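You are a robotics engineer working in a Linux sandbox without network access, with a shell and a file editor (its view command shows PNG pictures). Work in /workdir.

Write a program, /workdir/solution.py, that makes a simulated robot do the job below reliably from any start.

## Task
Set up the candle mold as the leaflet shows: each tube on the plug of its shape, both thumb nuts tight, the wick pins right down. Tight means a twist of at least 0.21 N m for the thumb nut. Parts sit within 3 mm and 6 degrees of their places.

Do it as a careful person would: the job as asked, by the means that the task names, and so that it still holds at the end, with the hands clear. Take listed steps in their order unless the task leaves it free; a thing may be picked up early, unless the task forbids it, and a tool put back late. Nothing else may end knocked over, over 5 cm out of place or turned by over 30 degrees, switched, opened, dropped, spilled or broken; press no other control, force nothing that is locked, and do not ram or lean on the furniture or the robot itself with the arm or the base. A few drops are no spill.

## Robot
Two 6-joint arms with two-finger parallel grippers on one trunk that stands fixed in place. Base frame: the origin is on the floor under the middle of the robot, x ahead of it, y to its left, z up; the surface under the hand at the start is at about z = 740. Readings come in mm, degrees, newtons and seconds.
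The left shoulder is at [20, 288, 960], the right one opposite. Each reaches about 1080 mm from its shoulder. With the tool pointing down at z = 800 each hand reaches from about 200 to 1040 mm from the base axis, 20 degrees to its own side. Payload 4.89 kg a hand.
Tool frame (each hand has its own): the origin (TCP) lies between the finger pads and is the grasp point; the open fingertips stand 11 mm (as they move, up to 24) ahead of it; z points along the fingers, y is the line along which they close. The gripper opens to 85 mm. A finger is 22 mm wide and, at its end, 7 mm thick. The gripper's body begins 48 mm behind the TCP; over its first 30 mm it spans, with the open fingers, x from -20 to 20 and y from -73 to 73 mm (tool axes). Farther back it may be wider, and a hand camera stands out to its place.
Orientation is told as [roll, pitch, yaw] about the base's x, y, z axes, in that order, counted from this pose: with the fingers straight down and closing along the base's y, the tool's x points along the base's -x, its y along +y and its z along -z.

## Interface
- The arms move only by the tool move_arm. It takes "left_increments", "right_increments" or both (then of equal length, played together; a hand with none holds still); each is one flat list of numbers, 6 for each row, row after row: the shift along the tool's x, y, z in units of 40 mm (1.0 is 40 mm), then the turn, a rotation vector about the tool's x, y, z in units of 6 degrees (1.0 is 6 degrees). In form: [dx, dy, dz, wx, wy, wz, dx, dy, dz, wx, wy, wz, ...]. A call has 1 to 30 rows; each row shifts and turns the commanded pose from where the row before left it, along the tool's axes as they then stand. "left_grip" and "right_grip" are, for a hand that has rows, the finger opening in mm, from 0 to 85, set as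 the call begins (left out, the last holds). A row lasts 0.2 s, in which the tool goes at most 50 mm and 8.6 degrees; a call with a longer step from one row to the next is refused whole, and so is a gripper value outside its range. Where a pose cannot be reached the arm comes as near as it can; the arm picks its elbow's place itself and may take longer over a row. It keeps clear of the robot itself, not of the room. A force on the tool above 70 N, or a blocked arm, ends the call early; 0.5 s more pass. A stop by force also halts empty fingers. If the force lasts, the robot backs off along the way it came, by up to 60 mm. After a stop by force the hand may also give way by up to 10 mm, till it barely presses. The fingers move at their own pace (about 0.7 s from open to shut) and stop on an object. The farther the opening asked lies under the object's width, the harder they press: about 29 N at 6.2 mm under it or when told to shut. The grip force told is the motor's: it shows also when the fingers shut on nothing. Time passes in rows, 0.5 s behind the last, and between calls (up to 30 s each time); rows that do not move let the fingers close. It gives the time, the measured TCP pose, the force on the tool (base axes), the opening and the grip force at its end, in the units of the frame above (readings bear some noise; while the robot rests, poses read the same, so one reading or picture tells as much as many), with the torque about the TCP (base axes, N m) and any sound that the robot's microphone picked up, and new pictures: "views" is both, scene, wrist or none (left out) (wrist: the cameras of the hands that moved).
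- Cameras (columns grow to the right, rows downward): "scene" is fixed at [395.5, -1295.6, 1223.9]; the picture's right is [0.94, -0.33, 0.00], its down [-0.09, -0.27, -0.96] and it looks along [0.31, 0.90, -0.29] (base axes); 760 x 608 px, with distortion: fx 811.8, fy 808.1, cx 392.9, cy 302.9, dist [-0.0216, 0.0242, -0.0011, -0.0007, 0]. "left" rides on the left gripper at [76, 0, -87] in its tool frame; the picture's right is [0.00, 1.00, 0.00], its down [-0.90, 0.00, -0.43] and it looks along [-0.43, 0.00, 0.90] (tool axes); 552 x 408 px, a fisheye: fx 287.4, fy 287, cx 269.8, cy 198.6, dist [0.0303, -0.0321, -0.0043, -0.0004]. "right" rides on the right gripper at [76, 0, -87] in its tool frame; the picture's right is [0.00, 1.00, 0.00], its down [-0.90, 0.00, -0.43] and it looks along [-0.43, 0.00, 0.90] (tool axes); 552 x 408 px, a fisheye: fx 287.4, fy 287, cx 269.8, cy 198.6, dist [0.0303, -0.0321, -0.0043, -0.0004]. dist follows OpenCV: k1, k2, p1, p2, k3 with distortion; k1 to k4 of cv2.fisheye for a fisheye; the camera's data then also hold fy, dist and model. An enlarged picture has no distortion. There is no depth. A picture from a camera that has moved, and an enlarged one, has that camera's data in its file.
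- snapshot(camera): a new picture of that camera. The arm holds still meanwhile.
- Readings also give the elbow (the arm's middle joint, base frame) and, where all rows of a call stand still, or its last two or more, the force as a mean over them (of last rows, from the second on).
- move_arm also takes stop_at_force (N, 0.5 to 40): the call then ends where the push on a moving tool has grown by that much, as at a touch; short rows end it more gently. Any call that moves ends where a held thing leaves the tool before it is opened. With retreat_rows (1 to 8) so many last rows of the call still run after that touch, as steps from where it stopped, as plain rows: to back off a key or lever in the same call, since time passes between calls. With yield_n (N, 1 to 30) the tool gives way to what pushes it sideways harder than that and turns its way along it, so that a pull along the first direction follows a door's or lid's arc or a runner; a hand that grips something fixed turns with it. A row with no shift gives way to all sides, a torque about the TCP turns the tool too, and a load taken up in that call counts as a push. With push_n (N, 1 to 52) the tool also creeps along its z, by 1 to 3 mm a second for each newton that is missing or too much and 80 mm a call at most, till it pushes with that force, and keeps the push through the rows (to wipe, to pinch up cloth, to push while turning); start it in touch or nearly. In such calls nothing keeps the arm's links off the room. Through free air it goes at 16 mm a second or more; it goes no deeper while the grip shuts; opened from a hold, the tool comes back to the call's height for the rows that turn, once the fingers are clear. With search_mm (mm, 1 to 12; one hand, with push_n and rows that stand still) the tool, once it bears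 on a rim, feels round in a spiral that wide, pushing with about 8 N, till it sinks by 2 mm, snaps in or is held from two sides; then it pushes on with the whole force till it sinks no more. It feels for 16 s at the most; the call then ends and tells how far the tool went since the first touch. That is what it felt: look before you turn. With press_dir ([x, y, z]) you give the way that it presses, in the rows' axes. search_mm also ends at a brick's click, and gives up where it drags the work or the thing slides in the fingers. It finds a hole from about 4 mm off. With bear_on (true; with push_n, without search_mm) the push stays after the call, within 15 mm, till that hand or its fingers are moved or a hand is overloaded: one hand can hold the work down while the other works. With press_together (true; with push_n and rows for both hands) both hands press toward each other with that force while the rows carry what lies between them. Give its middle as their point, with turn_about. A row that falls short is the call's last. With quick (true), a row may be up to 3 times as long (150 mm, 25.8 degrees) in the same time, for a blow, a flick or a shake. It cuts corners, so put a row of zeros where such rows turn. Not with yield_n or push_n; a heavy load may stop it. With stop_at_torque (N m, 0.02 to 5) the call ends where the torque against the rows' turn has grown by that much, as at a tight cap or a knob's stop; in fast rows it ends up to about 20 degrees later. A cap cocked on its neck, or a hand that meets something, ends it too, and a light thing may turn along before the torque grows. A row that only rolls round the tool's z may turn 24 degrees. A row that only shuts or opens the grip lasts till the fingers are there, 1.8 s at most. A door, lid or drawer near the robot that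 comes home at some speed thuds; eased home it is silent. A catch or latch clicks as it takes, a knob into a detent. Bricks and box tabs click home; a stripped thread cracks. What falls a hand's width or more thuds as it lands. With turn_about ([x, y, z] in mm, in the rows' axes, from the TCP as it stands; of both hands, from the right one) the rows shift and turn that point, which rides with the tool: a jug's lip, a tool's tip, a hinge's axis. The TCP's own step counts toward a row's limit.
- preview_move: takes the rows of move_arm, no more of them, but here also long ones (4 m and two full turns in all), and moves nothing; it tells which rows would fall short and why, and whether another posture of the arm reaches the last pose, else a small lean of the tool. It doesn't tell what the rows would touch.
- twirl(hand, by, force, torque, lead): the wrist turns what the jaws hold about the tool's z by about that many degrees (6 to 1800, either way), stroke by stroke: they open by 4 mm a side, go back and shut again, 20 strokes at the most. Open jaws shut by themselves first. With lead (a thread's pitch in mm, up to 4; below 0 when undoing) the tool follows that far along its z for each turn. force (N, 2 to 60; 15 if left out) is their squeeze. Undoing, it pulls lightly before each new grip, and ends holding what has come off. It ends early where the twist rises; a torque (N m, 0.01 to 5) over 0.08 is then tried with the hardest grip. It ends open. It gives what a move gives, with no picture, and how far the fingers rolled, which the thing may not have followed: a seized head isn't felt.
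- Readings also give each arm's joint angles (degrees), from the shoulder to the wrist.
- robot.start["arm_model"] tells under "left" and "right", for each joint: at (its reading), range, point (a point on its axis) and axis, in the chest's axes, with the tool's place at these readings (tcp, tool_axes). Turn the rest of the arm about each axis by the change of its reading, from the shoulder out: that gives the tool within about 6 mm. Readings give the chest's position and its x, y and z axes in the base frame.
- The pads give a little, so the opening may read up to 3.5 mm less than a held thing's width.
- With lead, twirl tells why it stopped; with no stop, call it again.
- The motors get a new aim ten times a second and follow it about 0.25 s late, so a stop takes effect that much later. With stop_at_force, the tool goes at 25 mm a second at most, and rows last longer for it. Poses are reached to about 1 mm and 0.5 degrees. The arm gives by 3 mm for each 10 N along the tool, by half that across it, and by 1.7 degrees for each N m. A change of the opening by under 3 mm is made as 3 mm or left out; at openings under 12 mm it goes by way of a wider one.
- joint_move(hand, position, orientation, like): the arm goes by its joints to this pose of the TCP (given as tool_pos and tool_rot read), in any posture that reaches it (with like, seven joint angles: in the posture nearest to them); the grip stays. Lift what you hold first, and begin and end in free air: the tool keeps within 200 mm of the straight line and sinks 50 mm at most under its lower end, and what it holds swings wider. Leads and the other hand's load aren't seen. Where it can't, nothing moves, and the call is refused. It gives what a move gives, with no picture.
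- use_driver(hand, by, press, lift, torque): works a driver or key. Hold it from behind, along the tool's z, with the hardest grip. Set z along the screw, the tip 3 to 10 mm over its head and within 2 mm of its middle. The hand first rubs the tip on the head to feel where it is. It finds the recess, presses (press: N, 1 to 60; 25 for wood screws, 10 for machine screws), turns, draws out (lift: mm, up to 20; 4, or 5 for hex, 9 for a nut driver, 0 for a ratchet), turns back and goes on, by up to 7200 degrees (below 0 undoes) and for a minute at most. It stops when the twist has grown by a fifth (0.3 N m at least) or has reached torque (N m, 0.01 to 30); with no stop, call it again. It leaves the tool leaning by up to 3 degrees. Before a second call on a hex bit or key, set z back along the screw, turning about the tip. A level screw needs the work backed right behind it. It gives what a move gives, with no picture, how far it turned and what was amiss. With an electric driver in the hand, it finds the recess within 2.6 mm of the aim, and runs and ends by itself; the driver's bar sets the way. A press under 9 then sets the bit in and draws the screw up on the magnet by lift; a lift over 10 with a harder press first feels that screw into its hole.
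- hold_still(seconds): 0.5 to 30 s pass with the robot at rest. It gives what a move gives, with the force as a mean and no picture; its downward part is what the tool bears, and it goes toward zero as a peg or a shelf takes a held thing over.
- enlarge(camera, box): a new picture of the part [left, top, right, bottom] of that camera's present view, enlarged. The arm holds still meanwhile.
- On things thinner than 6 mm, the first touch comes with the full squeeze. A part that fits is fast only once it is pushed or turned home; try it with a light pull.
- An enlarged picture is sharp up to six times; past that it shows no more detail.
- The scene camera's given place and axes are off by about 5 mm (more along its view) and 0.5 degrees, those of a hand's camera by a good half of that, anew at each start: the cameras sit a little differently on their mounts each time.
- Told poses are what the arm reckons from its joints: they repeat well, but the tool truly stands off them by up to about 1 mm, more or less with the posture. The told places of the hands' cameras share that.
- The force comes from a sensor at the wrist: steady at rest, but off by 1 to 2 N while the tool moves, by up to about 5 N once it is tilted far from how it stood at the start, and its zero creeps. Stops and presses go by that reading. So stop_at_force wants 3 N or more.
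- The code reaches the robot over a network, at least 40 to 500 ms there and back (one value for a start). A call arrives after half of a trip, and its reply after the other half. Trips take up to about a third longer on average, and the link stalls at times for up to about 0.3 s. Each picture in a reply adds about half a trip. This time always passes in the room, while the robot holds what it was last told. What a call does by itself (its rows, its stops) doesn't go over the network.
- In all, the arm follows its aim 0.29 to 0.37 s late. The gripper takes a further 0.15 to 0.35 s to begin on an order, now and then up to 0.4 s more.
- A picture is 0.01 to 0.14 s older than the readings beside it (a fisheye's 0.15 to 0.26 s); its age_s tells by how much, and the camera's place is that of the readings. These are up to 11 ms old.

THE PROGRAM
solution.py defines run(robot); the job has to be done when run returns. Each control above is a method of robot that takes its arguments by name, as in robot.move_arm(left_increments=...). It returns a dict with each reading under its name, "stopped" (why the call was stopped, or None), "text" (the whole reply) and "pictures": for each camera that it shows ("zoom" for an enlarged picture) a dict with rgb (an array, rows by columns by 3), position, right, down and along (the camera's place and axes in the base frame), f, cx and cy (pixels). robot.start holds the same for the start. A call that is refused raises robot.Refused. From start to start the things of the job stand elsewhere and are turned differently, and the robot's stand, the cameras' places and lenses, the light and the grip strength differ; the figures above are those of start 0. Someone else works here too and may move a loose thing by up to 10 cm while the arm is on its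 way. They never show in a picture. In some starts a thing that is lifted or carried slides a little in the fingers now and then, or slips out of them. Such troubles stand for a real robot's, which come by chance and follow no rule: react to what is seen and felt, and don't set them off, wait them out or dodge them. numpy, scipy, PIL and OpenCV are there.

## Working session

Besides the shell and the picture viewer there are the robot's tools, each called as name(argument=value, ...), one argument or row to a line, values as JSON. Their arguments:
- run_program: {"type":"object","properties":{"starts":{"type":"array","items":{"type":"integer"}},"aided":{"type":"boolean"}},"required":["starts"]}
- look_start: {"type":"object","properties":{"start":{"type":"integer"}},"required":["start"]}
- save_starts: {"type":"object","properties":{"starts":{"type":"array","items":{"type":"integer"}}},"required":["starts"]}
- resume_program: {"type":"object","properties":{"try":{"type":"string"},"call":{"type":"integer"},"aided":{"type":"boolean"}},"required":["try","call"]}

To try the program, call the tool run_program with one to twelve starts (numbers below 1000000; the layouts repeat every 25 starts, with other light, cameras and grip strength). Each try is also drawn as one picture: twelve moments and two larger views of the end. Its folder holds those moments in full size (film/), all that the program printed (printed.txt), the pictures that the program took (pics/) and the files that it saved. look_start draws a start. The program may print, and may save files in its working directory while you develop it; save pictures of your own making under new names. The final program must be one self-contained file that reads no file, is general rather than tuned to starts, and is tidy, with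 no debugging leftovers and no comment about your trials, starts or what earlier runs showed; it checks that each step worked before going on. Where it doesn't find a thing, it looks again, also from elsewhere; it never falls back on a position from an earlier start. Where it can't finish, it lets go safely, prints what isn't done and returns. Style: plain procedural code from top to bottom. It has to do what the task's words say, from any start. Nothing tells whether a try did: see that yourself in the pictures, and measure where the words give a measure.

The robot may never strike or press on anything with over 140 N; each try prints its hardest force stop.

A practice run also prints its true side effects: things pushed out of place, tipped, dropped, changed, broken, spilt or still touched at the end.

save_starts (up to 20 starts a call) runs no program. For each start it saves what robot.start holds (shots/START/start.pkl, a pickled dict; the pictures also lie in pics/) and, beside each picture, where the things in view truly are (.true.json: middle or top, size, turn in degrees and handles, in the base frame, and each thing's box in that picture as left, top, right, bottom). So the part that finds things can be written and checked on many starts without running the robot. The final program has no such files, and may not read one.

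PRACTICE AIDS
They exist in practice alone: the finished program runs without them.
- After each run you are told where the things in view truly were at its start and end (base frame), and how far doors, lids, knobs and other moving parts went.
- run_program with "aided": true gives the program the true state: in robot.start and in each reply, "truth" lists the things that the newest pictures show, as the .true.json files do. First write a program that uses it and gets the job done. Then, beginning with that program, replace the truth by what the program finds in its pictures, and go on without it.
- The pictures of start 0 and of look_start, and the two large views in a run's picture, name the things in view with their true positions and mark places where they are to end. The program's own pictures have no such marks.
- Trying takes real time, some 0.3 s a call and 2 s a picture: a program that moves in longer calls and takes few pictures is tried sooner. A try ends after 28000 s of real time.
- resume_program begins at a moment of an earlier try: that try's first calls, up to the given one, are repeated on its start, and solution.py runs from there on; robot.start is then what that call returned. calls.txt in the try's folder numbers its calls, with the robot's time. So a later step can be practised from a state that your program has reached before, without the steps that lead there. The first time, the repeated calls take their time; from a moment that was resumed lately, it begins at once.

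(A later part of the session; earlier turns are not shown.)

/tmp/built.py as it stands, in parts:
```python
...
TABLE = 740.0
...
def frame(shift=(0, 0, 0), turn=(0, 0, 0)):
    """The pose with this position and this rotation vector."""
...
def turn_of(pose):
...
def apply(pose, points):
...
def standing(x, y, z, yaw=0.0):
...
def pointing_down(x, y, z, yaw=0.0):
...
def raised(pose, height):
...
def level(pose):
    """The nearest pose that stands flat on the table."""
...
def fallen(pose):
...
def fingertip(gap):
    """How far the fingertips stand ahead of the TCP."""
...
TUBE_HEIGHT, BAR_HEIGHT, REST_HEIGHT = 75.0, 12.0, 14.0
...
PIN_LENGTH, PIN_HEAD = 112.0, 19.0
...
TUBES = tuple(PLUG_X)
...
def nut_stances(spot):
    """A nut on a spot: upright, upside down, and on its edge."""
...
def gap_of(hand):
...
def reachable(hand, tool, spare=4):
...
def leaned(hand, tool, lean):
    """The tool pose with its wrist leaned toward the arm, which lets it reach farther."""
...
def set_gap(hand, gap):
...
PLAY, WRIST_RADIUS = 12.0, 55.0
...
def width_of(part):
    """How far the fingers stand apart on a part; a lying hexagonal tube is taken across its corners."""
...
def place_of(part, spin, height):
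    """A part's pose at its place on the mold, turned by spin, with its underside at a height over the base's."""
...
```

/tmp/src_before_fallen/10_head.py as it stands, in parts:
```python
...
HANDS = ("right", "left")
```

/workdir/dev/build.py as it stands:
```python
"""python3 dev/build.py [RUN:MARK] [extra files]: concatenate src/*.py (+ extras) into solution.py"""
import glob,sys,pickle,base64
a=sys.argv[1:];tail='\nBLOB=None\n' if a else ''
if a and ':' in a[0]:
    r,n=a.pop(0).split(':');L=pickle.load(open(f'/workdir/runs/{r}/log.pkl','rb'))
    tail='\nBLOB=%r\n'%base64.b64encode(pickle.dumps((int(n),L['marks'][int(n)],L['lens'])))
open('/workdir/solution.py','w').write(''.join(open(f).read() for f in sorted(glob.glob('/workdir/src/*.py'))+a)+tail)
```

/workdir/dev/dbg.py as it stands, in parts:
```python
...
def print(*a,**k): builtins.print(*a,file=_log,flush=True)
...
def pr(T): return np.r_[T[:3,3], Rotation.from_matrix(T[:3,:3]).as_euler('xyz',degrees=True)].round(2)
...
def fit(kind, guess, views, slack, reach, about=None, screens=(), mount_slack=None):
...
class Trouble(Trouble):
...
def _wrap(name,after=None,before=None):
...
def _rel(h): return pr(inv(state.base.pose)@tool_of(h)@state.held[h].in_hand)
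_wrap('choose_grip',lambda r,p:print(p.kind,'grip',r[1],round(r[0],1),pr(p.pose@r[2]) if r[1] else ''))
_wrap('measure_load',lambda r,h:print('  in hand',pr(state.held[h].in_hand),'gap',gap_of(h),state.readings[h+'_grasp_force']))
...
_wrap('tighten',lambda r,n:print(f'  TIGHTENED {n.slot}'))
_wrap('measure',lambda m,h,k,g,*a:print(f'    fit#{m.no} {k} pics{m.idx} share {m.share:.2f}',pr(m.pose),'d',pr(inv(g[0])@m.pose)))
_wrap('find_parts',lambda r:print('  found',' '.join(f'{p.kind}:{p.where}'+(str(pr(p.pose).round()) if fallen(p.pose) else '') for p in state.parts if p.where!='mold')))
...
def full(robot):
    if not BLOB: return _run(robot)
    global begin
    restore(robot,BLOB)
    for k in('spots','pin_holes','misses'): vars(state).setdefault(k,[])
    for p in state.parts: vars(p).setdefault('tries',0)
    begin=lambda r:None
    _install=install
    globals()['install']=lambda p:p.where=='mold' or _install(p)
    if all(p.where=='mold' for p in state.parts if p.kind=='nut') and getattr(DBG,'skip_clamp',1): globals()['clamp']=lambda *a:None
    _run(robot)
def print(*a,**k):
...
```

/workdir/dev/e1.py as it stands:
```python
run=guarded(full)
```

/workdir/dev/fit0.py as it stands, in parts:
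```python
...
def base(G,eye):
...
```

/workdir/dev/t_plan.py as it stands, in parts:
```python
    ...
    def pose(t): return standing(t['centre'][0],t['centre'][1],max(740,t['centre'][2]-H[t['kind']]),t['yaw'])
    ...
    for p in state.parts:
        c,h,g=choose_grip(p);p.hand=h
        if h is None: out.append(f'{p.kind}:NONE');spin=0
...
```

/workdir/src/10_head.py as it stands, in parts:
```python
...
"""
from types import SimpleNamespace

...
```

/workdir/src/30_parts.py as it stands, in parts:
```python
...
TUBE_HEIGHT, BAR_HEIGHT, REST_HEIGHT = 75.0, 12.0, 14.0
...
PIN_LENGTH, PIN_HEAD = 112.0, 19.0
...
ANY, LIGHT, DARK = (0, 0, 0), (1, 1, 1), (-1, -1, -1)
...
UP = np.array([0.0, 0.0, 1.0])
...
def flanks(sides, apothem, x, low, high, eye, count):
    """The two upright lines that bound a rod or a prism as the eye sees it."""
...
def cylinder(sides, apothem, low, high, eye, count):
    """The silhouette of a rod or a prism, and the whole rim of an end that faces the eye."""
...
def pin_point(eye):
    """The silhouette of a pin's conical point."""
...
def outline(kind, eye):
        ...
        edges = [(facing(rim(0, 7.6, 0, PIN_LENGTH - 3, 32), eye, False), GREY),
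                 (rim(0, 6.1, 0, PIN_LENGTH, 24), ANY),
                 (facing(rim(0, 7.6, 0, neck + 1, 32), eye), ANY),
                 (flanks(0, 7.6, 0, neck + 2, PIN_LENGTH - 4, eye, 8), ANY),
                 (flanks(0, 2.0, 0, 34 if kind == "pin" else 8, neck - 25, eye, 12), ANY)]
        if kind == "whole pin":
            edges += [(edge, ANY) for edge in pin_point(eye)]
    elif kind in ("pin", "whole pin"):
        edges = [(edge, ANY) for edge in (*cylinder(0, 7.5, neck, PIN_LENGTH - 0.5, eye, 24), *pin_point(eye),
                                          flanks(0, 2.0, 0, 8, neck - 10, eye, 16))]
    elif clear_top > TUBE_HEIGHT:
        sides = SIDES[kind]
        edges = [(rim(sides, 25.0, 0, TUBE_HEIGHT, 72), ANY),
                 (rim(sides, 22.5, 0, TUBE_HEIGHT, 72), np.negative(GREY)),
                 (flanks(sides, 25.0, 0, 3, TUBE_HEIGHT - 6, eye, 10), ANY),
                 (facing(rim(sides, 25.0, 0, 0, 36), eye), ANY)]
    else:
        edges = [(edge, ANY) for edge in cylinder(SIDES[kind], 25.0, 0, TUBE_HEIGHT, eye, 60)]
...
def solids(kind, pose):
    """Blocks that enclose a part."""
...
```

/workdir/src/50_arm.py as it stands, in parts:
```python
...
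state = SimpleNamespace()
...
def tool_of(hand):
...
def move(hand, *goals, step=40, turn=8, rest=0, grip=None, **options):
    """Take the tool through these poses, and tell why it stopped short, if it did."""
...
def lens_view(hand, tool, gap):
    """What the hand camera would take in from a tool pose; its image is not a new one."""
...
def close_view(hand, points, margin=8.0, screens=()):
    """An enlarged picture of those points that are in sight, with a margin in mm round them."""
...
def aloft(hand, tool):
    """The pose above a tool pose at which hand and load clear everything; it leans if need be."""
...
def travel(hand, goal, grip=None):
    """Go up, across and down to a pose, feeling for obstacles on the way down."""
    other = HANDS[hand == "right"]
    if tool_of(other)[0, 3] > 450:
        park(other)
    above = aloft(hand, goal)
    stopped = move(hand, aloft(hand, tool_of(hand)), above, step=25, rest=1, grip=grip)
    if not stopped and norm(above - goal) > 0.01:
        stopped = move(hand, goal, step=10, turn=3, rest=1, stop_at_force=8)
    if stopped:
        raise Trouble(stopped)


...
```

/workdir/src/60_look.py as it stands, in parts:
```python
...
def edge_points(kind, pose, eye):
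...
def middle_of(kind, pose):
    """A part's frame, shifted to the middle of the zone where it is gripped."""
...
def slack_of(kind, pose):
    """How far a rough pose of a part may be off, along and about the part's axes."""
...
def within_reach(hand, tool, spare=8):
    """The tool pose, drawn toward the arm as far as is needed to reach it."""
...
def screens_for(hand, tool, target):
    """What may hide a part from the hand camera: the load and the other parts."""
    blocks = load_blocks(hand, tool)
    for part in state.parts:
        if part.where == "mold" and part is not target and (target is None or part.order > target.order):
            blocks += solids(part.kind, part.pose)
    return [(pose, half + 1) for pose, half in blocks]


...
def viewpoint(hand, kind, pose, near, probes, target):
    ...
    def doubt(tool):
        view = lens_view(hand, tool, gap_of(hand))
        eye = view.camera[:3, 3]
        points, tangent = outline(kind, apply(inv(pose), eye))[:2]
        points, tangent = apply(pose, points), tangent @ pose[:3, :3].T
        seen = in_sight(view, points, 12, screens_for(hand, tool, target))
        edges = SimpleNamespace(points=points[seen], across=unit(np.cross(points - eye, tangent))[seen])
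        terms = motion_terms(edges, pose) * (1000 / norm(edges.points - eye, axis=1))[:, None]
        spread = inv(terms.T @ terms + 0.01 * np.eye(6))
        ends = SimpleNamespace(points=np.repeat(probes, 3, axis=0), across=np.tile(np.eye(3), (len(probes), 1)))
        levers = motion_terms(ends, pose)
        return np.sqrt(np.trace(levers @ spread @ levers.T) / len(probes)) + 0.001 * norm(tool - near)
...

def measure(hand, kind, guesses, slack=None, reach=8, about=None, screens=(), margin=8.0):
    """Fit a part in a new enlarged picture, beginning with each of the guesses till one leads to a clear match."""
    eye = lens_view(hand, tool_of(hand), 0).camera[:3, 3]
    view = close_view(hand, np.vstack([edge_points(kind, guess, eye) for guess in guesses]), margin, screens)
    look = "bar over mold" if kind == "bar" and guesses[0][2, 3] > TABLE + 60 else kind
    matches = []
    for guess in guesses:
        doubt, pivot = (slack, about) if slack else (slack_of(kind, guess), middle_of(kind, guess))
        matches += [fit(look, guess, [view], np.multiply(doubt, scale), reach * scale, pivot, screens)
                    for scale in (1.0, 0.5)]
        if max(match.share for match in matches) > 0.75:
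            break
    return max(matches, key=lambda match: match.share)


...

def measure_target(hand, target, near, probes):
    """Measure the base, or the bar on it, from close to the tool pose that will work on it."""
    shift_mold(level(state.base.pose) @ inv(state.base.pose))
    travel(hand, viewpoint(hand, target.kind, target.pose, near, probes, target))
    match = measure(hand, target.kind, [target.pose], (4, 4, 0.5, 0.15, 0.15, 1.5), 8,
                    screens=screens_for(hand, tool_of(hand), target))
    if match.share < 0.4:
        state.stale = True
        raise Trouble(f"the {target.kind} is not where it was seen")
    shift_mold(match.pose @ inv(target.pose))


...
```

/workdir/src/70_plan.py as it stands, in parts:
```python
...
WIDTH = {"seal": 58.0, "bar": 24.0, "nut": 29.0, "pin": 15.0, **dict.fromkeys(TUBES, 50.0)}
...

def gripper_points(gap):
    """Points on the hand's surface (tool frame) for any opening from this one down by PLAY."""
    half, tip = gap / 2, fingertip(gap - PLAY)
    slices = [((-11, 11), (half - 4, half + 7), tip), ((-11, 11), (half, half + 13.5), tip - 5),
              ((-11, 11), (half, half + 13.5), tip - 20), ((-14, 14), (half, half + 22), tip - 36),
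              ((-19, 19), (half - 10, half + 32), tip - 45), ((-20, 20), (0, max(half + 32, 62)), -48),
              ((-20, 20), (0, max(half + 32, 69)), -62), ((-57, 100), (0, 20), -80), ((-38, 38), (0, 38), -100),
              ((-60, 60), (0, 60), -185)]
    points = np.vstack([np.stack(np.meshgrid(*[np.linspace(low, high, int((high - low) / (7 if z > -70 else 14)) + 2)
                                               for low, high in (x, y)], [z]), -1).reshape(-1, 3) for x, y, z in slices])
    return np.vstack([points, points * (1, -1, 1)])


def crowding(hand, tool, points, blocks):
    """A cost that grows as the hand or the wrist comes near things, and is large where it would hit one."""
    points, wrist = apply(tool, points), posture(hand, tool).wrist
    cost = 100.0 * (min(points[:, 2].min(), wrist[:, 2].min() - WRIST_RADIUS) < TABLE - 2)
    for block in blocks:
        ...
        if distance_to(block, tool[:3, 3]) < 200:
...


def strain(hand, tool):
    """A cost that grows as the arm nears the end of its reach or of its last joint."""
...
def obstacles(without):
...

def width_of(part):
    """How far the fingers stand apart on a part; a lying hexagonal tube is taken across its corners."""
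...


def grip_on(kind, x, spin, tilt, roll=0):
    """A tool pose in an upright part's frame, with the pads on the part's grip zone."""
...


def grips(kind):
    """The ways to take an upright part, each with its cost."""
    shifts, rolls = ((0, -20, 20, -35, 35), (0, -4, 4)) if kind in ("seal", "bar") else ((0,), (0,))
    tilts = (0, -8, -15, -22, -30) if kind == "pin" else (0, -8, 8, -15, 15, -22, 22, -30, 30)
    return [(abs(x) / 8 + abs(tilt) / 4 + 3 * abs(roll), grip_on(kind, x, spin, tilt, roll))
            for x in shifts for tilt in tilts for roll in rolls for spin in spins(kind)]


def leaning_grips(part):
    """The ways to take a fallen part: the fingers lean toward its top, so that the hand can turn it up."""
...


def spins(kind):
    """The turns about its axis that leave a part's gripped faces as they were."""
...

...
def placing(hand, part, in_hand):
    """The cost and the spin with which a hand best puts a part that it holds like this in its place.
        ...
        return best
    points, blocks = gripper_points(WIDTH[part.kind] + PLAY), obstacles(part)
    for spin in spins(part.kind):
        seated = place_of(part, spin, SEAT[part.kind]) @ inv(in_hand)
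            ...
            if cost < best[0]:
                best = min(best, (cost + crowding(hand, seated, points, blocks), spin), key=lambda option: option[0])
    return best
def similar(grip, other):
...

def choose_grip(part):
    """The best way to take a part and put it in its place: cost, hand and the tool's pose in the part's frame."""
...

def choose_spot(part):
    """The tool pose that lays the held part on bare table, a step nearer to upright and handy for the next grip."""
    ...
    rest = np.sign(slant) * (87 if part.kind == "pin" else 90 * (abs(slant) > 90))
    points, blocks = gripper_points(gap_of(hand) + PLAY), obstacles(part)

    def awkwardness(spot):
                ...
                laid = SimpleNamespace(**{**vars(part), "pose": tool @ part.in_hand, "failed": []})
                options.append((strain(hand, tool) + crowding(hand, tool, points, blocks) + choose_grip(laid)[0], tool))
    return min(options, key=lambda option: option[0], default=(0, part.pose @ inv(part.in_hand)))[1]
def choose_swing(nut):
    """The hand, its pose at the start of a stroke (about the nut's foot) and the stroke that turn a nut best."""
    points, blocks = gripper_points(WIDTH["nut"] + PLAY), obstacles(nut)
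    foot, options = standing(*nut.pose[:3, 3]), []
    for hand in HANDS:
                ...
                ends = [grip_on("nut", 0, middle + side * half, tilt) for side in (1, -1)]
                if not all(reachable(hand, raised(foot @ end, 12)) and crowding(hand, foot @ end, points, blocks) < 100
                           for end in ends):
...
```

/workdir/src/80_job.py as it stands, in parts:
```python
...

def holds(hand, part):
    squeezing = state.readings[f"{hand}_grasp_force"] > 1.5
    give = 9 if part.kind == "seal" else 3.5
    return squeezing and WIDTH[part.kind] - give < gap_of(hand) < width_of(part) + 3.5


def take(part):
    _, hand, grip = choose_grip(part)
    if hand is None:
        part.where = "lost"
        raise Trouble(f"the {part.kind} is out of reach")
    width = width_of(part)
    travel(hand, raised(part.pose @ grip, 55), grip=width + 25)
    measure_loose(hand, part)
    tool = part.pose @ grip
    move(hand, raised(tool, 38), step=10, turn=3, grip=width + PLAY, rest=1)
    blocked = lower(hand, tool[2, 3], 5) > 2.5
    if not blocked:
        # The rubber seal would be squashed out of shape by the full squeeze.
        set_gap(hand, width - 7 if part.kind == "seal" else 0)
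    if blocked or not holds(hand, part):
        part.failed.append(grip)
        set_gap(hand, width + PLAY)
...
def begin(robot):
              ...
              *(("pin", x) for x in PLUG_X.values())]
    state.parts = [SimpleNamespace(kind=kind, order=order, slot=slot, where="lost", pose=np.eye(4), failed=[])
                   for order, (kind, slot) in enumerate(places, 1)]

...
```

```bash
cd /workdir && grep -n -A14 "mark.*round\|mark.*hex" runs/027_start3/log.txt | cut -c1-190 | head -44; awk '/TROUBLE t1166/{f=NR} {a[NR]=$0} END{for(i=f-5;i<f+16;i++)print a[i]}' runs/027_start3/log.txt | cut -c1-200
```

```text
15:== mark 170 round t=396 real=38
16-  found round:table[ 848.  132.  765.   90.   -0. -113.] hex:table[ 773.   -4.  766.   91.    0. -140.] square:table bar:table nut:table nut:table pin:table pin:table pin:table[ 912. -206
17-round grip right 43.6 [780.2  161.17 771.58 180.   -45.   -23.03]
18-    fit#832 round pics[11] share 0.76 [ 850.24  132.61  765.32   90.21   -0.   -113.32] d [-1.1   0.58 -1.92  0.3  -0.29 -0.  ]
19-    t488 move_arm right {'right_grip': 0.0} [782.3, 161.8, 771.8] F [-0.4, -1.7, -0.3] M [0.18, -0.15, 0.17] gap 49.1 32.5 
20-    fit#833 round pics[12] share 0.94 [ 850.21  133.13  923.91   90.25   -0.09 -113.73] d [-0.03 -0.75 -0.27  0.03 -0.64  0.3 ]
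21-  in hand [  46.95   -0.03   57.67 -135.05    0.67   90.24] gap 49.1 32.8
22-round grip right 0.0 [ 582.   -408.32  806.48  179.38   -0.16  165.31]
23-round grip right 0.0 [ 582.16 -408.28  806.48  179.55   -0.45  165.31]
24-round grip right 0.0 [ 582.28 -408.16  806.48  179.83   -0.62  165.31]
25-round grip right 0.0 [ 582.32 -408.    806.48 -179.84   -0.62  165.3 ]
26-round grip right 0.0 [ 582.28 -407.84  806.48 -179.55   -0.45  165.3 ]
27-round grip right 0.0 [ 581.84 -407.72  806.48 -179.55    0.45  165.31]
28-round grip right 0.0 [ 581.72 -407.84  806.48 -179.83    0.62  165.31]
29-round grip right 0.0 [ 581.68 -408.    806.48  179.84    0.62  165.3 ]
--
68:== mark 218 hex t=549 real=169
69-hex grip right 43.3 [771.84  -2.44 771.67 180.   -45.   129.76]
70-    fit#845 hex pics[18] share 0.83 [ 774.56   -5.49  765.16   89.96   -0.12 -140.56] d [-0.15 -1.3  -1.58 -0.56 -0.32  0.13]
71-    t565 move_arm right {'right_grip': 0.0} [773.4, -4.0, 770.5] F [0.6, -0.4, 1.5] M [-0.08, 0.04, 0.12] gap 57.6 32.5 
72-    fit#847 hex pics[19] share 0.96 [ 727.51   53.09  924.27  -90.25    0.03 -140.73] d [-0.75 -0.08 -0.42 -0.37  0.07  0.16]
73-  in hand [ 47.44   0.75  55.69 135.15  -0.17 -90.08] gap 57.6 32.7
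74-hex grip right 0.3 [ 582.   -408.03  806.23  179.94   -0.03  150.18]
75-hex grip right 0.2 [ 582.02 -408.03  806.23  179.94   -0.03 -179.82]
76-hex grip right 0.3 [ 582.03 -408.02  806.23  180.     -0.07  150.18]
77-hex grip right 0.2 [ 582.03 -408.    806.23  180.     -0.07 -179.82]
78-hex grip right 0.3 [ 582.03 -407.98  806.23 -179.94   -0.03  150.18]
79-hex grip right 0.2 [ 581.98 -407.97  806.23 -179.94    0.03 -179.82]
80-hex grip right 0.3 [ 581.97 -407.98  806.23 -180.      0.07  150.18]
81-hex grip right 0.2 [ 581.97 -408.    806.23 -180.      0.07 -179.82]
82-hex grip right 0.3 [ 581.97 -408.02  806.23  179.94    0.03  150.18]
== mark 544 pin t=1146 real=775
pin grip right 11.9 [ 804.47 -253.48  777.06  180.    -45.     23.92]
    fit#968 pin pics[74] share 0.53 [ 912.71 -204.12  777.5   100.75   -3.53  -66.64] d [-1.62 -6.19 -0.24 -3.37  0.32 -0.01]
    t1164 move_arm right {'right_grip': 0.0} [805.3, -251.8, 778.6] F [-0.1, -1.7, -0.5] M [0.22, -0.13, 0.22] gap 0.0 23.9 
    t1166 move_arm right {'right_grip': 27.0} [806.0, -252.2, 778.6] F [1.9, -3.3, -0.7] M [0.23, -0.19, 0.19] gap 26.8 0.1 
  TROUBLE t1166 n551 the fingers did not close on the pin
== mark 553 pin t=1170 real=790
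pin grip right 26.7 [ 804.48 -252.39  777.02  180.    -45.     24.03]
    fit#969 pin pics[75] share 0.54 [ 913.06 -205.2   778.92  101.53   -3.3   -67.78] d [ 1.21  1.35 -0.15  0.71 -1.17 -0.01]
    t1181 move_arm right {'stop_at_force': 5} [804.3, -251.1, 779.6] F [0.8, -1.3, 0.5] M [0.17, -0.1, 0.18] gap 26.8 0.1 stopped in row 4 (right hand): the force on the tool changed by as much as was
    t1182 move_arm right {'right_grip': 27.0} [804.3, -251.1, 779.6] F [0.6, -1.9, 0.0] M [0.21, -0.1, 0.23] gap 26.8 0.0 
  TROUBLE t1182 n559 the fingers did not close on the pin
== mark 561 pin t=1187 real=801
pin grip right 42.7 [ 804.13 -251.19  777.06  180.    -45.     22.89]
    fit#972 pin pics[76] share 0.51 [ 913.73 -205.67  776.45  100.15   -3.44  -67.08] d [ 0.55 -2.54  0.07 -1.34  0.71 -0.01]
    t1199 move_arm right {'right_grip': 0.0} [805.5, -252.8, 777.2] F [-0.5, -1.7, -0.2] M [0.21, -0.13, 0.21] gap 0.0 26.1 
    t1201 move_arm right {'right_grip': 27.0} [805.6, -252.9, 777.4] F [0.6, -2.1, 0.5] M [0.2, -0.12, 0.18] gap 26.8 0.1 
  TROUBLE t1201 n568 the fingers did not close on the pin
== mark 570 pin t=1206 real=815
pin grip right 56.6 [ 804.9  -253.08  777.04  180.    -45.     23.54]
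    fit#973 pin pics[77] share 0.50 [ 911.33 -196.35  761.     91.8    -3.93  -62.33] d [-10.43 -14.87   1.22  -8.06   4.75  -0.34]
```

```bash
cd /workdir && python3 dev/draw.py 027_start3 "[968,969,973]"
```

```text
(no output)
```

View /workdir/v/s.jpg

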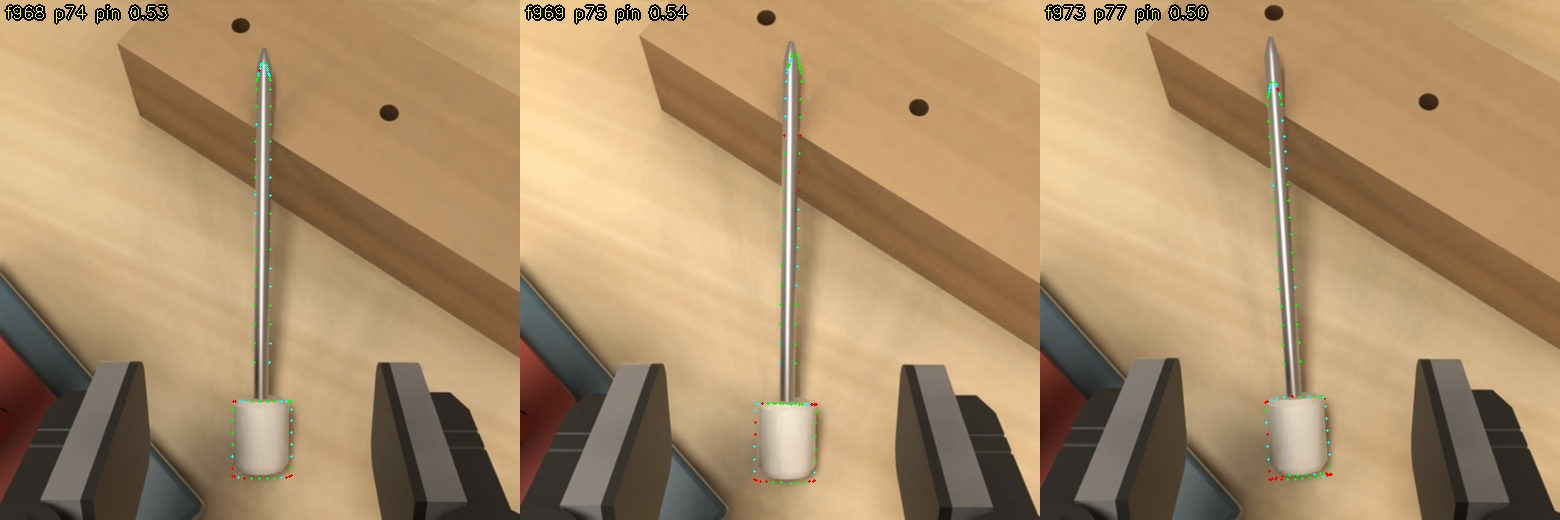

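```bash
cd /workdir && cat > dev/ed.py <<'E'
def edit(p,*pairs):
    s=open(p).read()
    for a,b in pairs:
        assert s.count(a)==1,(p,a,s.count(a))
        s=s.replace(a,b)
    open(p,'w').write(s)
def between(p,a,b):
    s=open(p).read();i=s.index(a);return s[i:s.index(b,i)] if b else s[i:]
E
python3 - <<'E'
import sys;sys.path.insert(0,'dev')
from ed import *
edit('src/30_parts.py',('''        edges = [(edge, ANY) for edge in (*cylinder(0, 7.5, neck, PIN_LENGTH - 0.5, eye, 24), *pin_point(eye),
                                          flanks(0, 2.0, 0, 8, neck - 10, eye, 16))]''','''        edges = [(edge, ANY) for edge in (*cylinder(0, 6.1, neck, PIN_LENGTH, eye, 20)[:2], *pin_point(eye),
                                          flanks(0, 7.5, 0, neck + 2, PIN_LENGTH - 4, eye, 8),
                                          flanks(0, 2.0, 0, 8, neck - 10, eye, 16))]'''))
p='src/60_look.py'
edit(p,(between(p,'def measure(hand','def measure_target'),'''def look_at(hand, kind, guesses, margin=8.0, screens=()):
    """An enlarged picture that takes in a part at any of these poses."""
    eye = lens_view(hand, tool_of(hand), 0).camera[:3, 3]
    return close_view(hand, np.vstack([edge_points(kind, guess, eye) for guess in guesses]), margin, screens)


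def best_fit(kind, guesses, views, slack=None, reach=8, about=None, screens=()):
    """Fit a part to close pictures, beginning with each of the guesses till one leads to a clear match."""
    look = "bar over mold" if kind == "bar" and guesses[0][2, 3] > TABLE + 60 else kind
    matches = []
    for guess in guesses:
        doubt, pivot = (slack, about) if slack else (slack_of(kind, guess), middle_of(kind, guess))
        matches += [fit(look, guess, views, np.multiply(doubt, scale), reach * scale, pivot, screens)
                    for scale in (1.0, 0.5)]
        if max(match.share for match in matches) > 0.75:
            break
    return max(matches, key=lambda match: match.share)


def measure(hand, kind, guesses, slack, reach, about=None, screens=(), margin=8.0):
    return best_fit(kind, guesses, [look_at(hand, kind, guesses, margin, screens)], slack, reach, about, screens)


def stances(kind, pose):
    """The ways in which a part may truly lie that seems to be at a pose."""
    middle = middle_of(kind, pose)
    if kind in ("seal", "bar"):
        return [pose, level(pose), raised(level(pose), REST_HEIGHT)]
    if kind == "nut":
        return [pose, *nut_stances(frame(middle[:3, 3] - UP * np.interp(pose[2, 2], (-1, 0, 1), (6, 14, 10))))]
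    if kind == "pin" and fallen(pose):
        return [raised(middle @ frame(turn=(pitch, 0, 0)) @ inv(middle) @ pose, height)
                for height in (0, -6, 6) for pitch in (0, -10, 10)]
    return [pose]


def measure_loose(hand, part, hover):
    """Measure a part before it is taken: from just above, or from two sides if it has fallen or was missed."""
    kind, guesses = part.kind, stances(part.kind, part.pose)
    middle, views, places = middle_of(kind, part.pose)[:3, 3], [], [hover]
    if fallen(part.pose) or part.failed:
        centre = apply(solids(kind, part.pose)[0][0], (0, 0, 0))
        above = pointing_down(*centre, np.degrees(np.arctan2(-hover[0, 1], hover[1, 1])))
        places = [within_reach(hand, aloft(hand, above @ frame((-30, side, 0)))) for side in (-35, 35)]
    for place in places:
        travel(hand, place, grip=width_of(part) + 25)
        screens = screens_for(hand, place, part)
        views.append(look_at(hand, kind, guesses, screens=screens))
    match = best_fit(kind, guesses, views, screens=screens)
    if match.share < (0.4 if len(views) == 1 else 0.33):
        part.where = "lost"
        state.misses.append(middle)
        raise Trouble(f"the {kind} is not where it was seen")
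    before, part.pose = part.pose, match.pose
    if before[:3, 2] @ part.pose[:3, 2] < 0.99 and (fallen(before) or fallen(part.pose)):
        raise Trouble(f"the {kind} lies otherwise than it seemed")


'''),
("part is not target and (target is None or part.order > target.order)","(target.where != \"mold\" or part.order > target.order)"),
("SimpleNamespace(points=np.repeat","SimpleNamespace(points=np.repeat"))
edit('src/80_job.py',('''    travel(hand, raised(part.pose @ grip, 55), grip=width + 25)
    measure_loose(hand, part)
    tool = part.pose @ grip
    move(hand, raised(tool, 38), step=10, turn=3, grip=width + PLAY, rest=1)
''','''    measure_loose(hand, part, raised(part.pose @ grip, 55))
    tool = part.pose @ grip
    travel(hand, raised(tool, 38), grip=width + PLAY)
'''))
edit('src/50_arm.py',('''    """Go up, across and down to a pose, feeling for obstacles on the way down."""''','''    """Go up, across and down to a pose, feeling for obstacles on the way down; a short step is made straight."""'''),
('''    above = aloft(hand, goal)
    stopped = move(hand, aloft(hand, tool_of(hand)), above, step=25, rest=1, grip=grip)
    if not stopped and norm(above - goal) > 0.01:
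        stopped = move(hand, goal, step=10, turn=3, rest=1, stop_at_force=8)
''','''    above, stopped = aloft(hand, goal), None
    near = norm((goal - tool_of(hand))[:2, 3]) < 12 and norm(turn_of(inv(goal) @ tool_of(hand))) < 10
    if not near:
        stopped = move(hand, aloft(hand, tool_of(hand)), above, step=25, rest=1, grip=grip)
    if not stopped and (near or norm(above - goal) > 0.01):
        stopped = move(hand, goal, step=10, turn=3, rest=1, grip=grip, stop_at_force=8)
'''))
edit('dev/dbg.py',("_wrap('measure',lambda m,h,k,g,*a","_wrap('best_fit',lambda m,k,g,*a"),("lambda r,p:print(p.kind,'grip'","lambda r,p:p.where!='hand' and print(p.kind,'grip'"))
E
python3 dev/build.py 027_start3:544 dev/dbg.py dev/e1.py
```

```text
(no output)
```

resume_program(
  try="027_start3",
  call=544,
)

```text
start 3: the program ran to its end; ended at 1413 s after 117 calls; force stops 0; side effects: none; picture: runs/028_start3/film.png
truly, at the start (base frame, mm): mold base middle [679.0, -136.0, 805.0], turned 158.0 degrees; mold seal middle [843.0, -413.0, 762.0], turned -2.0 degrees; round mold tube middle [881.0, 120.0, 777.0], turned -159.0 degrees; hexagonal mold tube middle [696.0, 53.0, 777.0], turned -146.0 degrees; square mold tube middle [927.0, -50.0, 777.0], turned 136.0 degrees; clamp bar middle [869.0, -620.0, 746.0], turned 180.0 degrees; wick pin middle [923.0, -191.0, 802.0], turned -101.0 degrees; wick pin middle [911.0, -241.0, 802.0], turned -101.0 degrees; wick pin middle [903.0, -290.0, 802.0], turned -101.0 degrees; thumb nut middle [628.0, -280.0, 748.0], turned -107.0 degrees; thumb nut middle [744.0, -306.0, 748.0], turned -62.0 degrees; parts rest middle [842.0, -445.0, 747.0], turned -2.0 degrees
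truly, at the end (base frame, mm): mold base middle [679.0, -137.0, 805.0], turned 158.0 degrees; mold seal middle [679.0, -137.0, 764.0], turned -22.0 degrees; round mold tube middle [614.0, -110.0, 801.0], turned 83.0 degrees; hexagonal mold tube middle [679.0, -136.0, 801.0], turned -142.0 degrees; square mold tube middle [744.0, -163.0, 801.0], turned 68.0 degrees; clamp bar middle [680.0, -136.0, 845.0], turned 158.0 degrees; wick pin middle [614.0, -110.0, 814.0], turned -115.0 degrees; wick pin middle [862.0, -227.0, 766.0], turned -72.0 degrees; wick pin middle [679.0, -137.0, 814.0], turned -124.0 degrees; thumb nut middle [563.0, -90.0, 859.0], turned -47.0 degrees; thumb nut middle [795.0, -184.0, 859.0], turned -144.0 degrees
t1168 the fingers did not close on the pin | t1191 the fingers did not close on the pin | t1213 the fingers did not close on the pin | t1236 the fingers did not close on the pin | t1259 the fingers did not close on the pin | t1282 the fingers did not close on the pin | t1305 the fingers did not close on the pin | t1328 the fingers did not close on the pin | t1352 the force on the tool changed by as much | t1368 the force on the tool changed by as much | t1385 the force on the tool changed by as much | t1402 the force on the tool changed by as much | Stopped: stopped in row 11 (right hand): the force on the tool changed by as much as was asked; the commanded pose now lies on the row's line, as far along as the tool got. Not done: putting in a wick pin.
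```

```bash
cd /workdir && head -16 runs/028_start3/log.txt | cut -c1-260; grep -B4 "TROUBLE t1352" runs/028_start3/log.txt | cut -c1-200;  python3 dev/draw.py 028_start3 "[$(grep -m1 -o 'fit#[0-9]*' runs/028_start3/log.txt | cut -c5-)]"
```

```text
== mark 544 pin t=1146 real=0
pin grip right 11.9 [ 804.47 -253.48  777.06  180.    -45.     23.92]
    fit#8 pin pics[0, 1] share 0.72 [ 911.57 -205.32  785.47  110.44   -3.29  -67.73] d [-0.48  1.87 -0.7   6.25 -0.8   0.03]
    t1167 move_arm right {'stop_at_force': 5} [807.0, -251.8, 773.5] F [0.8, -2.3, -0.6] M [0.22, -0.18, 0.24] gap 27.2 0.0 stopped in row 4 (right hand): the force on the tool changed by as much as was asked; the commanded pose now l
    t1168 move_arm right {'right_grip': 27.0} [806.8, -251.7, 773.9] F [-0.2, -2.3, -0.3] M [0.23, -0.16, 0.27] gap 27.2 0.0 
  TROUBLE t1168 n552 the fingers did not close on the pin
== mark 554 pin t=1173 real=19
pin grip right 166.1 [ 807.2  -250.68  768.1   180.    -45.     23.49]
    fit#20 pin pics[2, 3] share 0.72 [ 911.27 -205.52  785.34  110.67   -3.26  -67.82] d [ 0.06 -0.01  0.38  0.22 -0.09  0.01]
    t1190 move_arm right {'stop_at_force': 5} [807.8, -251.4, 775.0] F [0.9, -2.1, -0.3] M [0.29, -0.15, 0.25] gap 27.2 0.1 stopped in row 4 (right hand): the force on the tool changed by as much as was asked; the commanded pose now l
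    t1191 move_arm right {'right_grip': 27.0} [807.7, -251.4, 775.0] F [0.2, -2.0, -0.7] M [0.26, -0.19, 0.22] gap 27.2 0.1 
  TROUBLE t1191 n562 the fingers did not close on the pin
== mark 564 pin t=1196 real=36
pin grip right 181.2 [ 806.96 -250.68  767.58  180.    -45.     23.41]
    fit#37 pin pics[4, 5] share 0.76 [ 911.43 -205.3   786.7   111.06   -3.25  -67.85] d [-0.07  1.2  -0.7   0.39 -0.03 -0.  ]
    t1212 move_arm right {'stop_at_force': 5} [808.4, -249.4, 775.4] F [0.4, -1.1, -0.3] M [0.18, -0.15, 0.16] gap 27.5 0.1 stopped in row 4 (right hand): the force on the tool changed by as much as was asked; the commanded pose now l
pin grip right 257.8 [ 825.91 -242.2   767.45 -180.      0.   -156.58]
    t1341 move_arm right {'right_grip': 40.0} [905.1, -246.3, 914.8] F [-0.5, -0.1, -0.3] M [0.01, -0.09, 0.01] gap 40.3 0.1 
    fit#132 pin pics[16, 17] share 0.67 [ 911.16 -205.23  785.43  111.08   -3.32  -67.69] d [-0.09 -0.77  0.54  0.15  0.15  0.01]
    t1352 move_arm right {'stop_at_force': 8, 'right_grip': 27.0} [826.1, -242.7, 826.5] F [-0.4, -1.3, 0.5] M [0.12, 0.0, 0.06] gap 27.5 0.1 stopped in row 11 (right hand): the force on the tool chan
  TROUBLE t1352 n631 stopped in row 11 (right hand): the force on the tool changed by as much as was asked; the commanded pose now lies on th
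```

View /workdir/v/s.jpg

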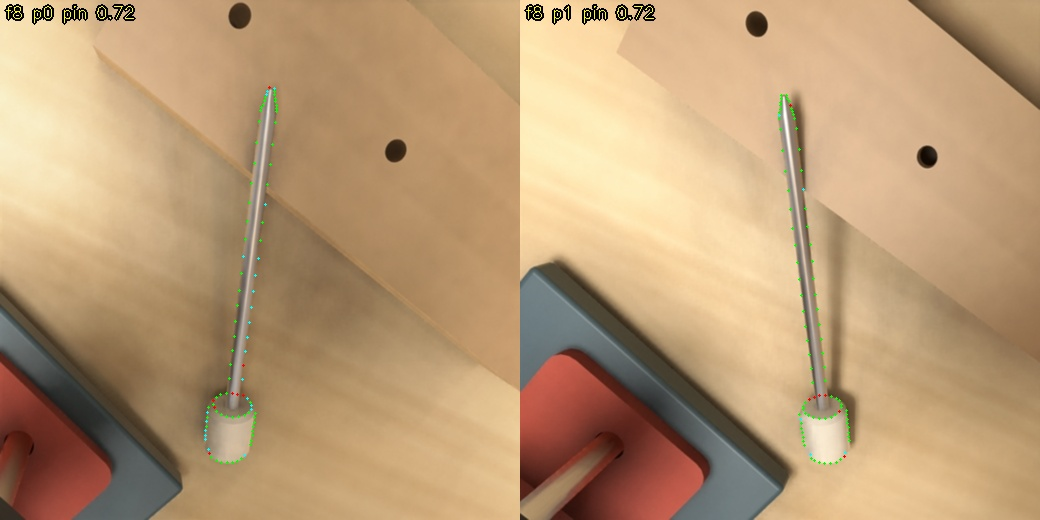

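```bash
cd /workdir && python3 - <<'E'
import sys;sys.path.insert(0,'dev')
from ed import *
p='src/70_plan.py'
edit(p,(between(p,'def width_of','def grip_on'),''),
('''    """The ways to take an upright part, each with its cost."""''','''    """The ways to take an upright part: cost, the tool's pose in the part's frame, the width between the pads."""'''),
("grip_on(kind, x, spin, tilt, roll))\n","grip_on(kind, x, spin, tilt, roll), WIDTH[kind])\n"),
(between(p,'def leaning_grips','def spins'),'''def leaning_grips(kind, pose):
    """The ways to take a fallen part: the fingers lean along it, so that the hand can turn it up.

    Each hold tells a point on the part's axis, how far back from it and under it the fingers' lowest
    corner goes, and the part's width there.
    """
    top = np.degrees(np.arctan2(pose[1, 2], pose[0, 2]))
    if kind in TUBES:
        headings, leans, holds = (top, top + 180), (45,), [(TUBE_HEIGHT / 2, 29, 16, 58 if kind == "hex" else 50)]
    elif kind == "pin":
        headings, leans = (top, top + 180), (45, 30, 15, 0)
        holds = [(PIN_LENGTH - PIN_HEAD / 2, 7, 6, 15), (70, 7, 4, 4), (52, 7, 3.5, 4), (35, 7, 3, 4)]
    elif pose[2, 2] < -0.7:
        headings, leans, holds = range(0, 360, 20), (45,), [(10, 4, 4.5, WIDTH[kind])]
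    else:
        headings, leans, holds = (top,), (45,), [(10, 7, 12, WIDTH[kind])]
    return [(lean / 15 * (1 + camera_under / 90) + (6 - min(under, 6)) * 2,
             inv(pose) @ standing(*apply(pose, (0, 0, along)), heading) @ frame((back, 0, -under), (0, lean, 0))
             @ pointing_down(-11, 0, fingertip(width), camera_under), width)
            for along, back, under, width in holds for heading in headings for lean in leans for camera_under in (0, 180)]


'''),
(between(p,'def choose_grip','def choose_spot'),'''def choose_grip(part, hands=HANDS):
    """The best way to take a part and put it in its place; its cost is infinite if there is none."""
    blocks, options = obstacles(part), []
    for cost, grip, width in leaning_grips(part.kind, part.pose) if fallen(part.pose) else grips(part.kind):
        cost += sum(15 for failed in part.failed if similar(grip, failed))
        for hand in hands:
            tool = part.pose @ grip
            if reachable(hand, tool) and reachable(hand, raised(tool, 55), 1):
                options.append(SimpleNamespace(cost=cost + strain(hand, raised(tool, 55)), hand=hand, grip=grip, width=width))
    best, known = SimpleNamespace(cost=np.inf), {}
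    for option in sorted(options, key=lambda option: option.cost):
        if option.cost < best.cost:
            option.cost += crowding(option.hand, part.pose @ option.grip, option.width, blocks)
        if option.cost < best.cost:
            key = option.hand, *inv(option.grip)[:3, 2:].round(2).flat
            if key not in known:
                known[key] = placing(option.hand, part, inv(option.grip))[0]
            option.cost += known[key]
            best = min(best, option, key=lambda option: option.cost)
    return best


'''),
("def crowding(hand, tool, points, blocks):","def crowding(hand, tool, width, blocks):"),
("apply(tool, points), posture","apply(tool, gripper_points(width + PLAY)), posture"),
("def gripper_points(gap):","@cache\ndef gripper_points(gap):"),
("    points, blocks = gripper_points(WIDTH[part.kind] + PLAY), obstacles(part)\n","    blocks = obstacles(part)\n"),
("crowding(hand, seated, points, blocks)","crowding(hand, seated, WIDTH[part.kind], blocks)"),
("    points, blocks = gripper_points(gap_of(hand) + PLAY), obstacles(part)\n","    blocks = obstacles(part)\n"),
("crowding(hand, tool, points, blocks) + choose_grip(laid)[0]","crowding(hand, tool, part.width, blocks) + choose_grip(laid).cost"),
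('''    points, blocks = gripper_points(WIDTH["nut"] + PLAY), obstacles(nut)
    foot, options = standing(*nut.pose[:3, 3]), []''','''    foot, blocks, options = standing(*nut.pose[:3, 3]), obstacles(nut), []'''),
("crowding(hand, foot @ end, points, blocks)","crowding(hand, foot @ end, nut.width, blocks)"))
edit('src/10_head.py',("from types import","from functools import cache\nfrom types import"))
edit('src/60_look.py',("grip=width_of(part) + 25","grip=WIDTH[kind] + 25"),
('''    before, part.pose = part.pose, match.pose
    if before[:3, 2] @ part.pose[:3, 2] < 0.99 and (fallen(before) or fallen(part.pose)):
        raise Trouble(f"the {kind} lies otherwise than it seemed")
''','''    part.pose = match.pose
'''))
p='src/80_job.py'
edit(p,(between(p,'def holds','    tool = part.pose @ grip'),'''def holds(hand, part):
    squeezing = state.readings[f"{hand}_grasp_force"] > 1.5
    return squeezing and abs(gap_of(hand) - part.width) < (9 if part.kind == "seal" else 3.5)


def plan_grip(part, hands):
    plan = choose_grip(part, hands)
    if np.isinf(plan.cost):
        part.where = "lost"
        raise Trouble(f"the {part.kind} is out of reach")
    return plan


def take(part):
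    """Measure a part, close the fingers on it, lift it and look how it sits in them."""
    plan, seemed = plan_grip(part, HANDS), part.pose
    measure_loose(plan.hand, part, raised(part.pose @ plan.grip, 55))
    if fallen(seemed) or fallen(part.pose):
        plan = plan_grip(part, [plan.hand])
    hand, grip, width = plan.hand, plan.grip, plan.width
    part.width = width
'''),
("failed=[])\n","failed=[],\n                                   width=WIDTH[kind])\n"))
edit('dev/dbg.py',("lambda r,p:p.where!='hand' and print(p.kind,'grip',r[1],round(r[0],1),pr(p.pose@r[2]) if r[1] else '')","lambda r,p,*a:p.where!='hand' and print(p.kind,'grip',round(r.cost,1),*((r.hand,r.width,pr(p.pose@r.grip)) if r.cost<1e9 else ()))"),
("vars(p).setdefault('tries',0)","vars(p).setdefault('tries',0);vars(p).setdefault('width',WIDTH[p.kind])"))
edit('dev/t_plan.py',("c,h,g=choose_grip(p)","r=choose_grip(p);c,h,g=r.cost,r.hand,r.grip"))
E
python3 dev/build.py 027_start3:544 dev/dbg.py dev/e1.py
```

```text
(no output)
```

resume_program(
  try="027_start3",
  call=544,
)

```text
start 3: the program ran to its end; ended at 1261 s after 44 calls; force stops 0; side effects: none; picture: runs/029_start3/film.png
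truly, at the start (base frame, mm): mold base middle [679.0, -136.0, 805.0], turned 158.0 degrees; mold seal middle [843.0, -413.0, 762.0], turned -2.0 degrees; round mold tube middle [881.0, 120.0, 777.0], turned -159.0 degrees; hexagonal mold tube middle [696.0, 53.0, 777.0], turned -146.0 degrees; square mold tube middle [927.0, -50.0, 777.0], turned 136.0 degrees; clamp bar middle [869.0, -620.0, 746.0], turned 180.0 degrees; wick pin middle [923.0, -191.0, 802.0], turned -101.0 degrees; wick pin middle [911.0, -241.0, 802.0], turned -101.0 degrees; wick pin middle [903.0, -290.0, 802.0], turned -101.0 degrees; thumb nut middle [628.0, -280.0, 748.0], turned -107.0 degrees; thumb nut middle [744.0, -306.0, 748.0], turned -62.0 degrees; parts rest middle [842.0, -445.0, 747.0], turned -2.0 degrees
truly, at the end (base frame, mm): mold base middle [679.0, -137.0, 805.0], turned 158.0 degrees; mold seal middle [679.0, -137.0, 764.0], turned -22.0 degrees; round mold tube middle [614.0, -110.0, 801.0], turned 83.0 degrees; hexagonal mold tube middle [679.0, -136.0, 801.0], turned -142.0 degrees; square mold tube middle [744.0, -163.0, 801.0], turned 68.0 degrees; clamp bar middle [680.0, -136.0, 845.0], turned 158.0 degrees; wick pin middle [614.0, -110.0, 814.0], turned -115.0 degrees; wick pin middle [744.0, -162.0, 814.0], turned 109.0 degrees; wick pin middle [679.0, -137.0, 814.0], turned -124.0 degrees; thumb nut middle [564.0, -90.0, 859.0], turned -47.0 degrees; thumb nut middle [795.0, -184.0, 859.0], turned -144.0 degrees
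lay pin | The mold is set up.
```

```bash
cd /workdir && head -60 runs/029_start3/log.txt | cut -c1-190
```

```text
== mark 544 pin t=1146 real=0
pin grip 45.1 right 4 [ 869.16 -224.78  791.4  -180.      0.   -156.08]
    fit#10 pin pics[0, 1] share 0.62 [ 912.21 -205.25  782.71  109.02   -3.17  -67.69] d [-0.47 -0.97 -0.62  4.84 -0.78 -0.1 ]
pin grip 45.1 right 4 [ 853.85 -230.51  782.01 -180.    -15.   -156.6 ]
    t1165 move_arm right {'right_grip': 0.0} [854.2, -230.2, 781.9] F [-0.1, 0.4, 0.7] M [-0.06, -0.01, 0.02] gap 4.0 28.8 
    fit#18 whole pin pics[2] share 0.79 [ 910.84 -205.12  944.9   109.98   -2.49  -68.16] d [ 0.22  1.69  0.34  0.86 -0.24 -0.22]
  in hand [-60.01  -0.12 -18.35 -55.1    2.46 -88.05] gap 4.0 28.9
  spot [ 580.7  -410.39  765.37 -180.    -37.86 -120.  ] [ 610.13 -359.67  743.02   87.     -3.14  -30.03]
    t1194 move_arm right {'stop_at_force': 4} [581.0, -408.8, 766.0] F [-0.2, 0.8, 2.5] M [-0.02, -0.04, -0.05] gap 4.0 28.7 stopped in row 4 (right hand): the force on the tool changed by a
    t1195 move_arm right {'right_grip': 16.0} [580.2, -409.4, 766.0] F [-0.2, 0.8, 1.1] M [-0.06, -0.04, -0.04] gap 16.0 0.0 
pin grip 6.7 right 15 [ 550.49 -460.44  767.71 -180.    -45.     59.5 ]
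    fit#24 pin pics[3, 4] share 0.75 [ 610.48 -358.6   739.82   86.13   -3.14  -30.22] d [-0.22 -4.13  0.33 -1.12  0.13  0.01]
pin grip 6.6 right 15 [ 550.41 -460.87  765.61  180.    -45.     59.57]
    t1222 move_arm right {'right_grip': 0.0} [550.1, -460.2, 766.0] F [0.3, -1.8, 0.0] M [0.21, 0.0, 0.25] gap 14.4 33.1 
    fit#39 whole pin pics[5] share 0.93 [ 611.15 -359.07  903.01   87.4    -3.43  -30.76] d [ 1.22  2.5   0.45  1.13 -0.56  0.32]
  in hand [  67.26    1.08  100.07 -137.76    2.71   87.75] gap 14.4 32.9
    fit#40 bar pics[6] share 0.98 [ 680.68 -135.51  839.05    0.     -0.    -22.36] d [ 0.31  0.9   0.05  0.   -0.    0.07]
    fit#42 whole pin pics[7] share 0.88 [ 774.28 -160.68  859.45   -0.21    0.17   97.76] d [-0.28 -0.79  0.43 -0.22  0.07 -0.09]
  in hand [  66.38    0.84  100.29 -137.98    2.59   87.77] gap 14.4 33.2
  hover [ 69.75  -0.26 119.69  -0.21   0.17 120.11]
    t1248 move_arm right {'stop_at_force': 5} [727.1, -163.4, 876.8] F [-0.3, -1.0, -0.1] M [0.13, -0.14, 0.14] gap 14.4 33.0 stopped in row 11 (right hand): the force on the tool changed by
  touch True [ 70.15  -0.2   17.89  -0.21   0.17 120.11]
    t1250 move_arm right {'right_grip': 26.4} [727.1, -163.4, 876.9] F [-0.9, -1.3, -0.4] M [0.17, -0.19, 0.17] gap 26.5 0.2 
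    fit#44 pin pics[8] share 0.50 [ 746.07 -161.82  757.27    0.25    0.08   97.64] d [ 0.24 -0.69 -0.78  0.26  0.08  0.  ]
The mold is set up.
```

```bash
cd /workdir && cat > dev/inject.py <<'E'
# development only: drop parts at random
def _inject():
    ml=globals()['measure_load'];done=set();R=SimpleNamespace(rng=None)
    P={'seal':.4,'bar':.4,'nut':.6,'pin':.5}
    def g(hand):
        part=state.held[hand]
        if R.rng is None: R.rng=np.random.default_rng(int(state.base.pose[0,3]*100))
        rng=R.rng
        if part.order not in done:
            done.add(part.order)
            if rng.random()<P.get(part.kind,.35):
                t=tool_of(hand);low=(t@part.in_hand)[2,3]-TABLE
                if rng.random()<.55:
                    move(hand,raised(t,rng.uniform(50,150)-low),step=15);how='near'
                    if part.kind in('nut',*TUBES): move(hand,leaned(hand,tool_of(hand),rng.uniform(0,30)))
                else:
                    f=rng.uniform(.1,.8);d=(place_of(part,0,0)[:3,3]-t[:3,3])*(f,f,0)
                    move(hand,within_reach(hand,frame(d)@t),step=25);how='way%.1f'%f
                set_gap(hand,min(85,gap_of(hand)+8));set_gap(hand,0)
                raise Trouble(f'DROP {part.kind} {how}')
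        return ml(hand)
    globals()['measure_load']=g
_inject()
E
python3 dev/build.py dev/dbg.py dev/inject.py dev/e1.py
```

```text
(no output)
```

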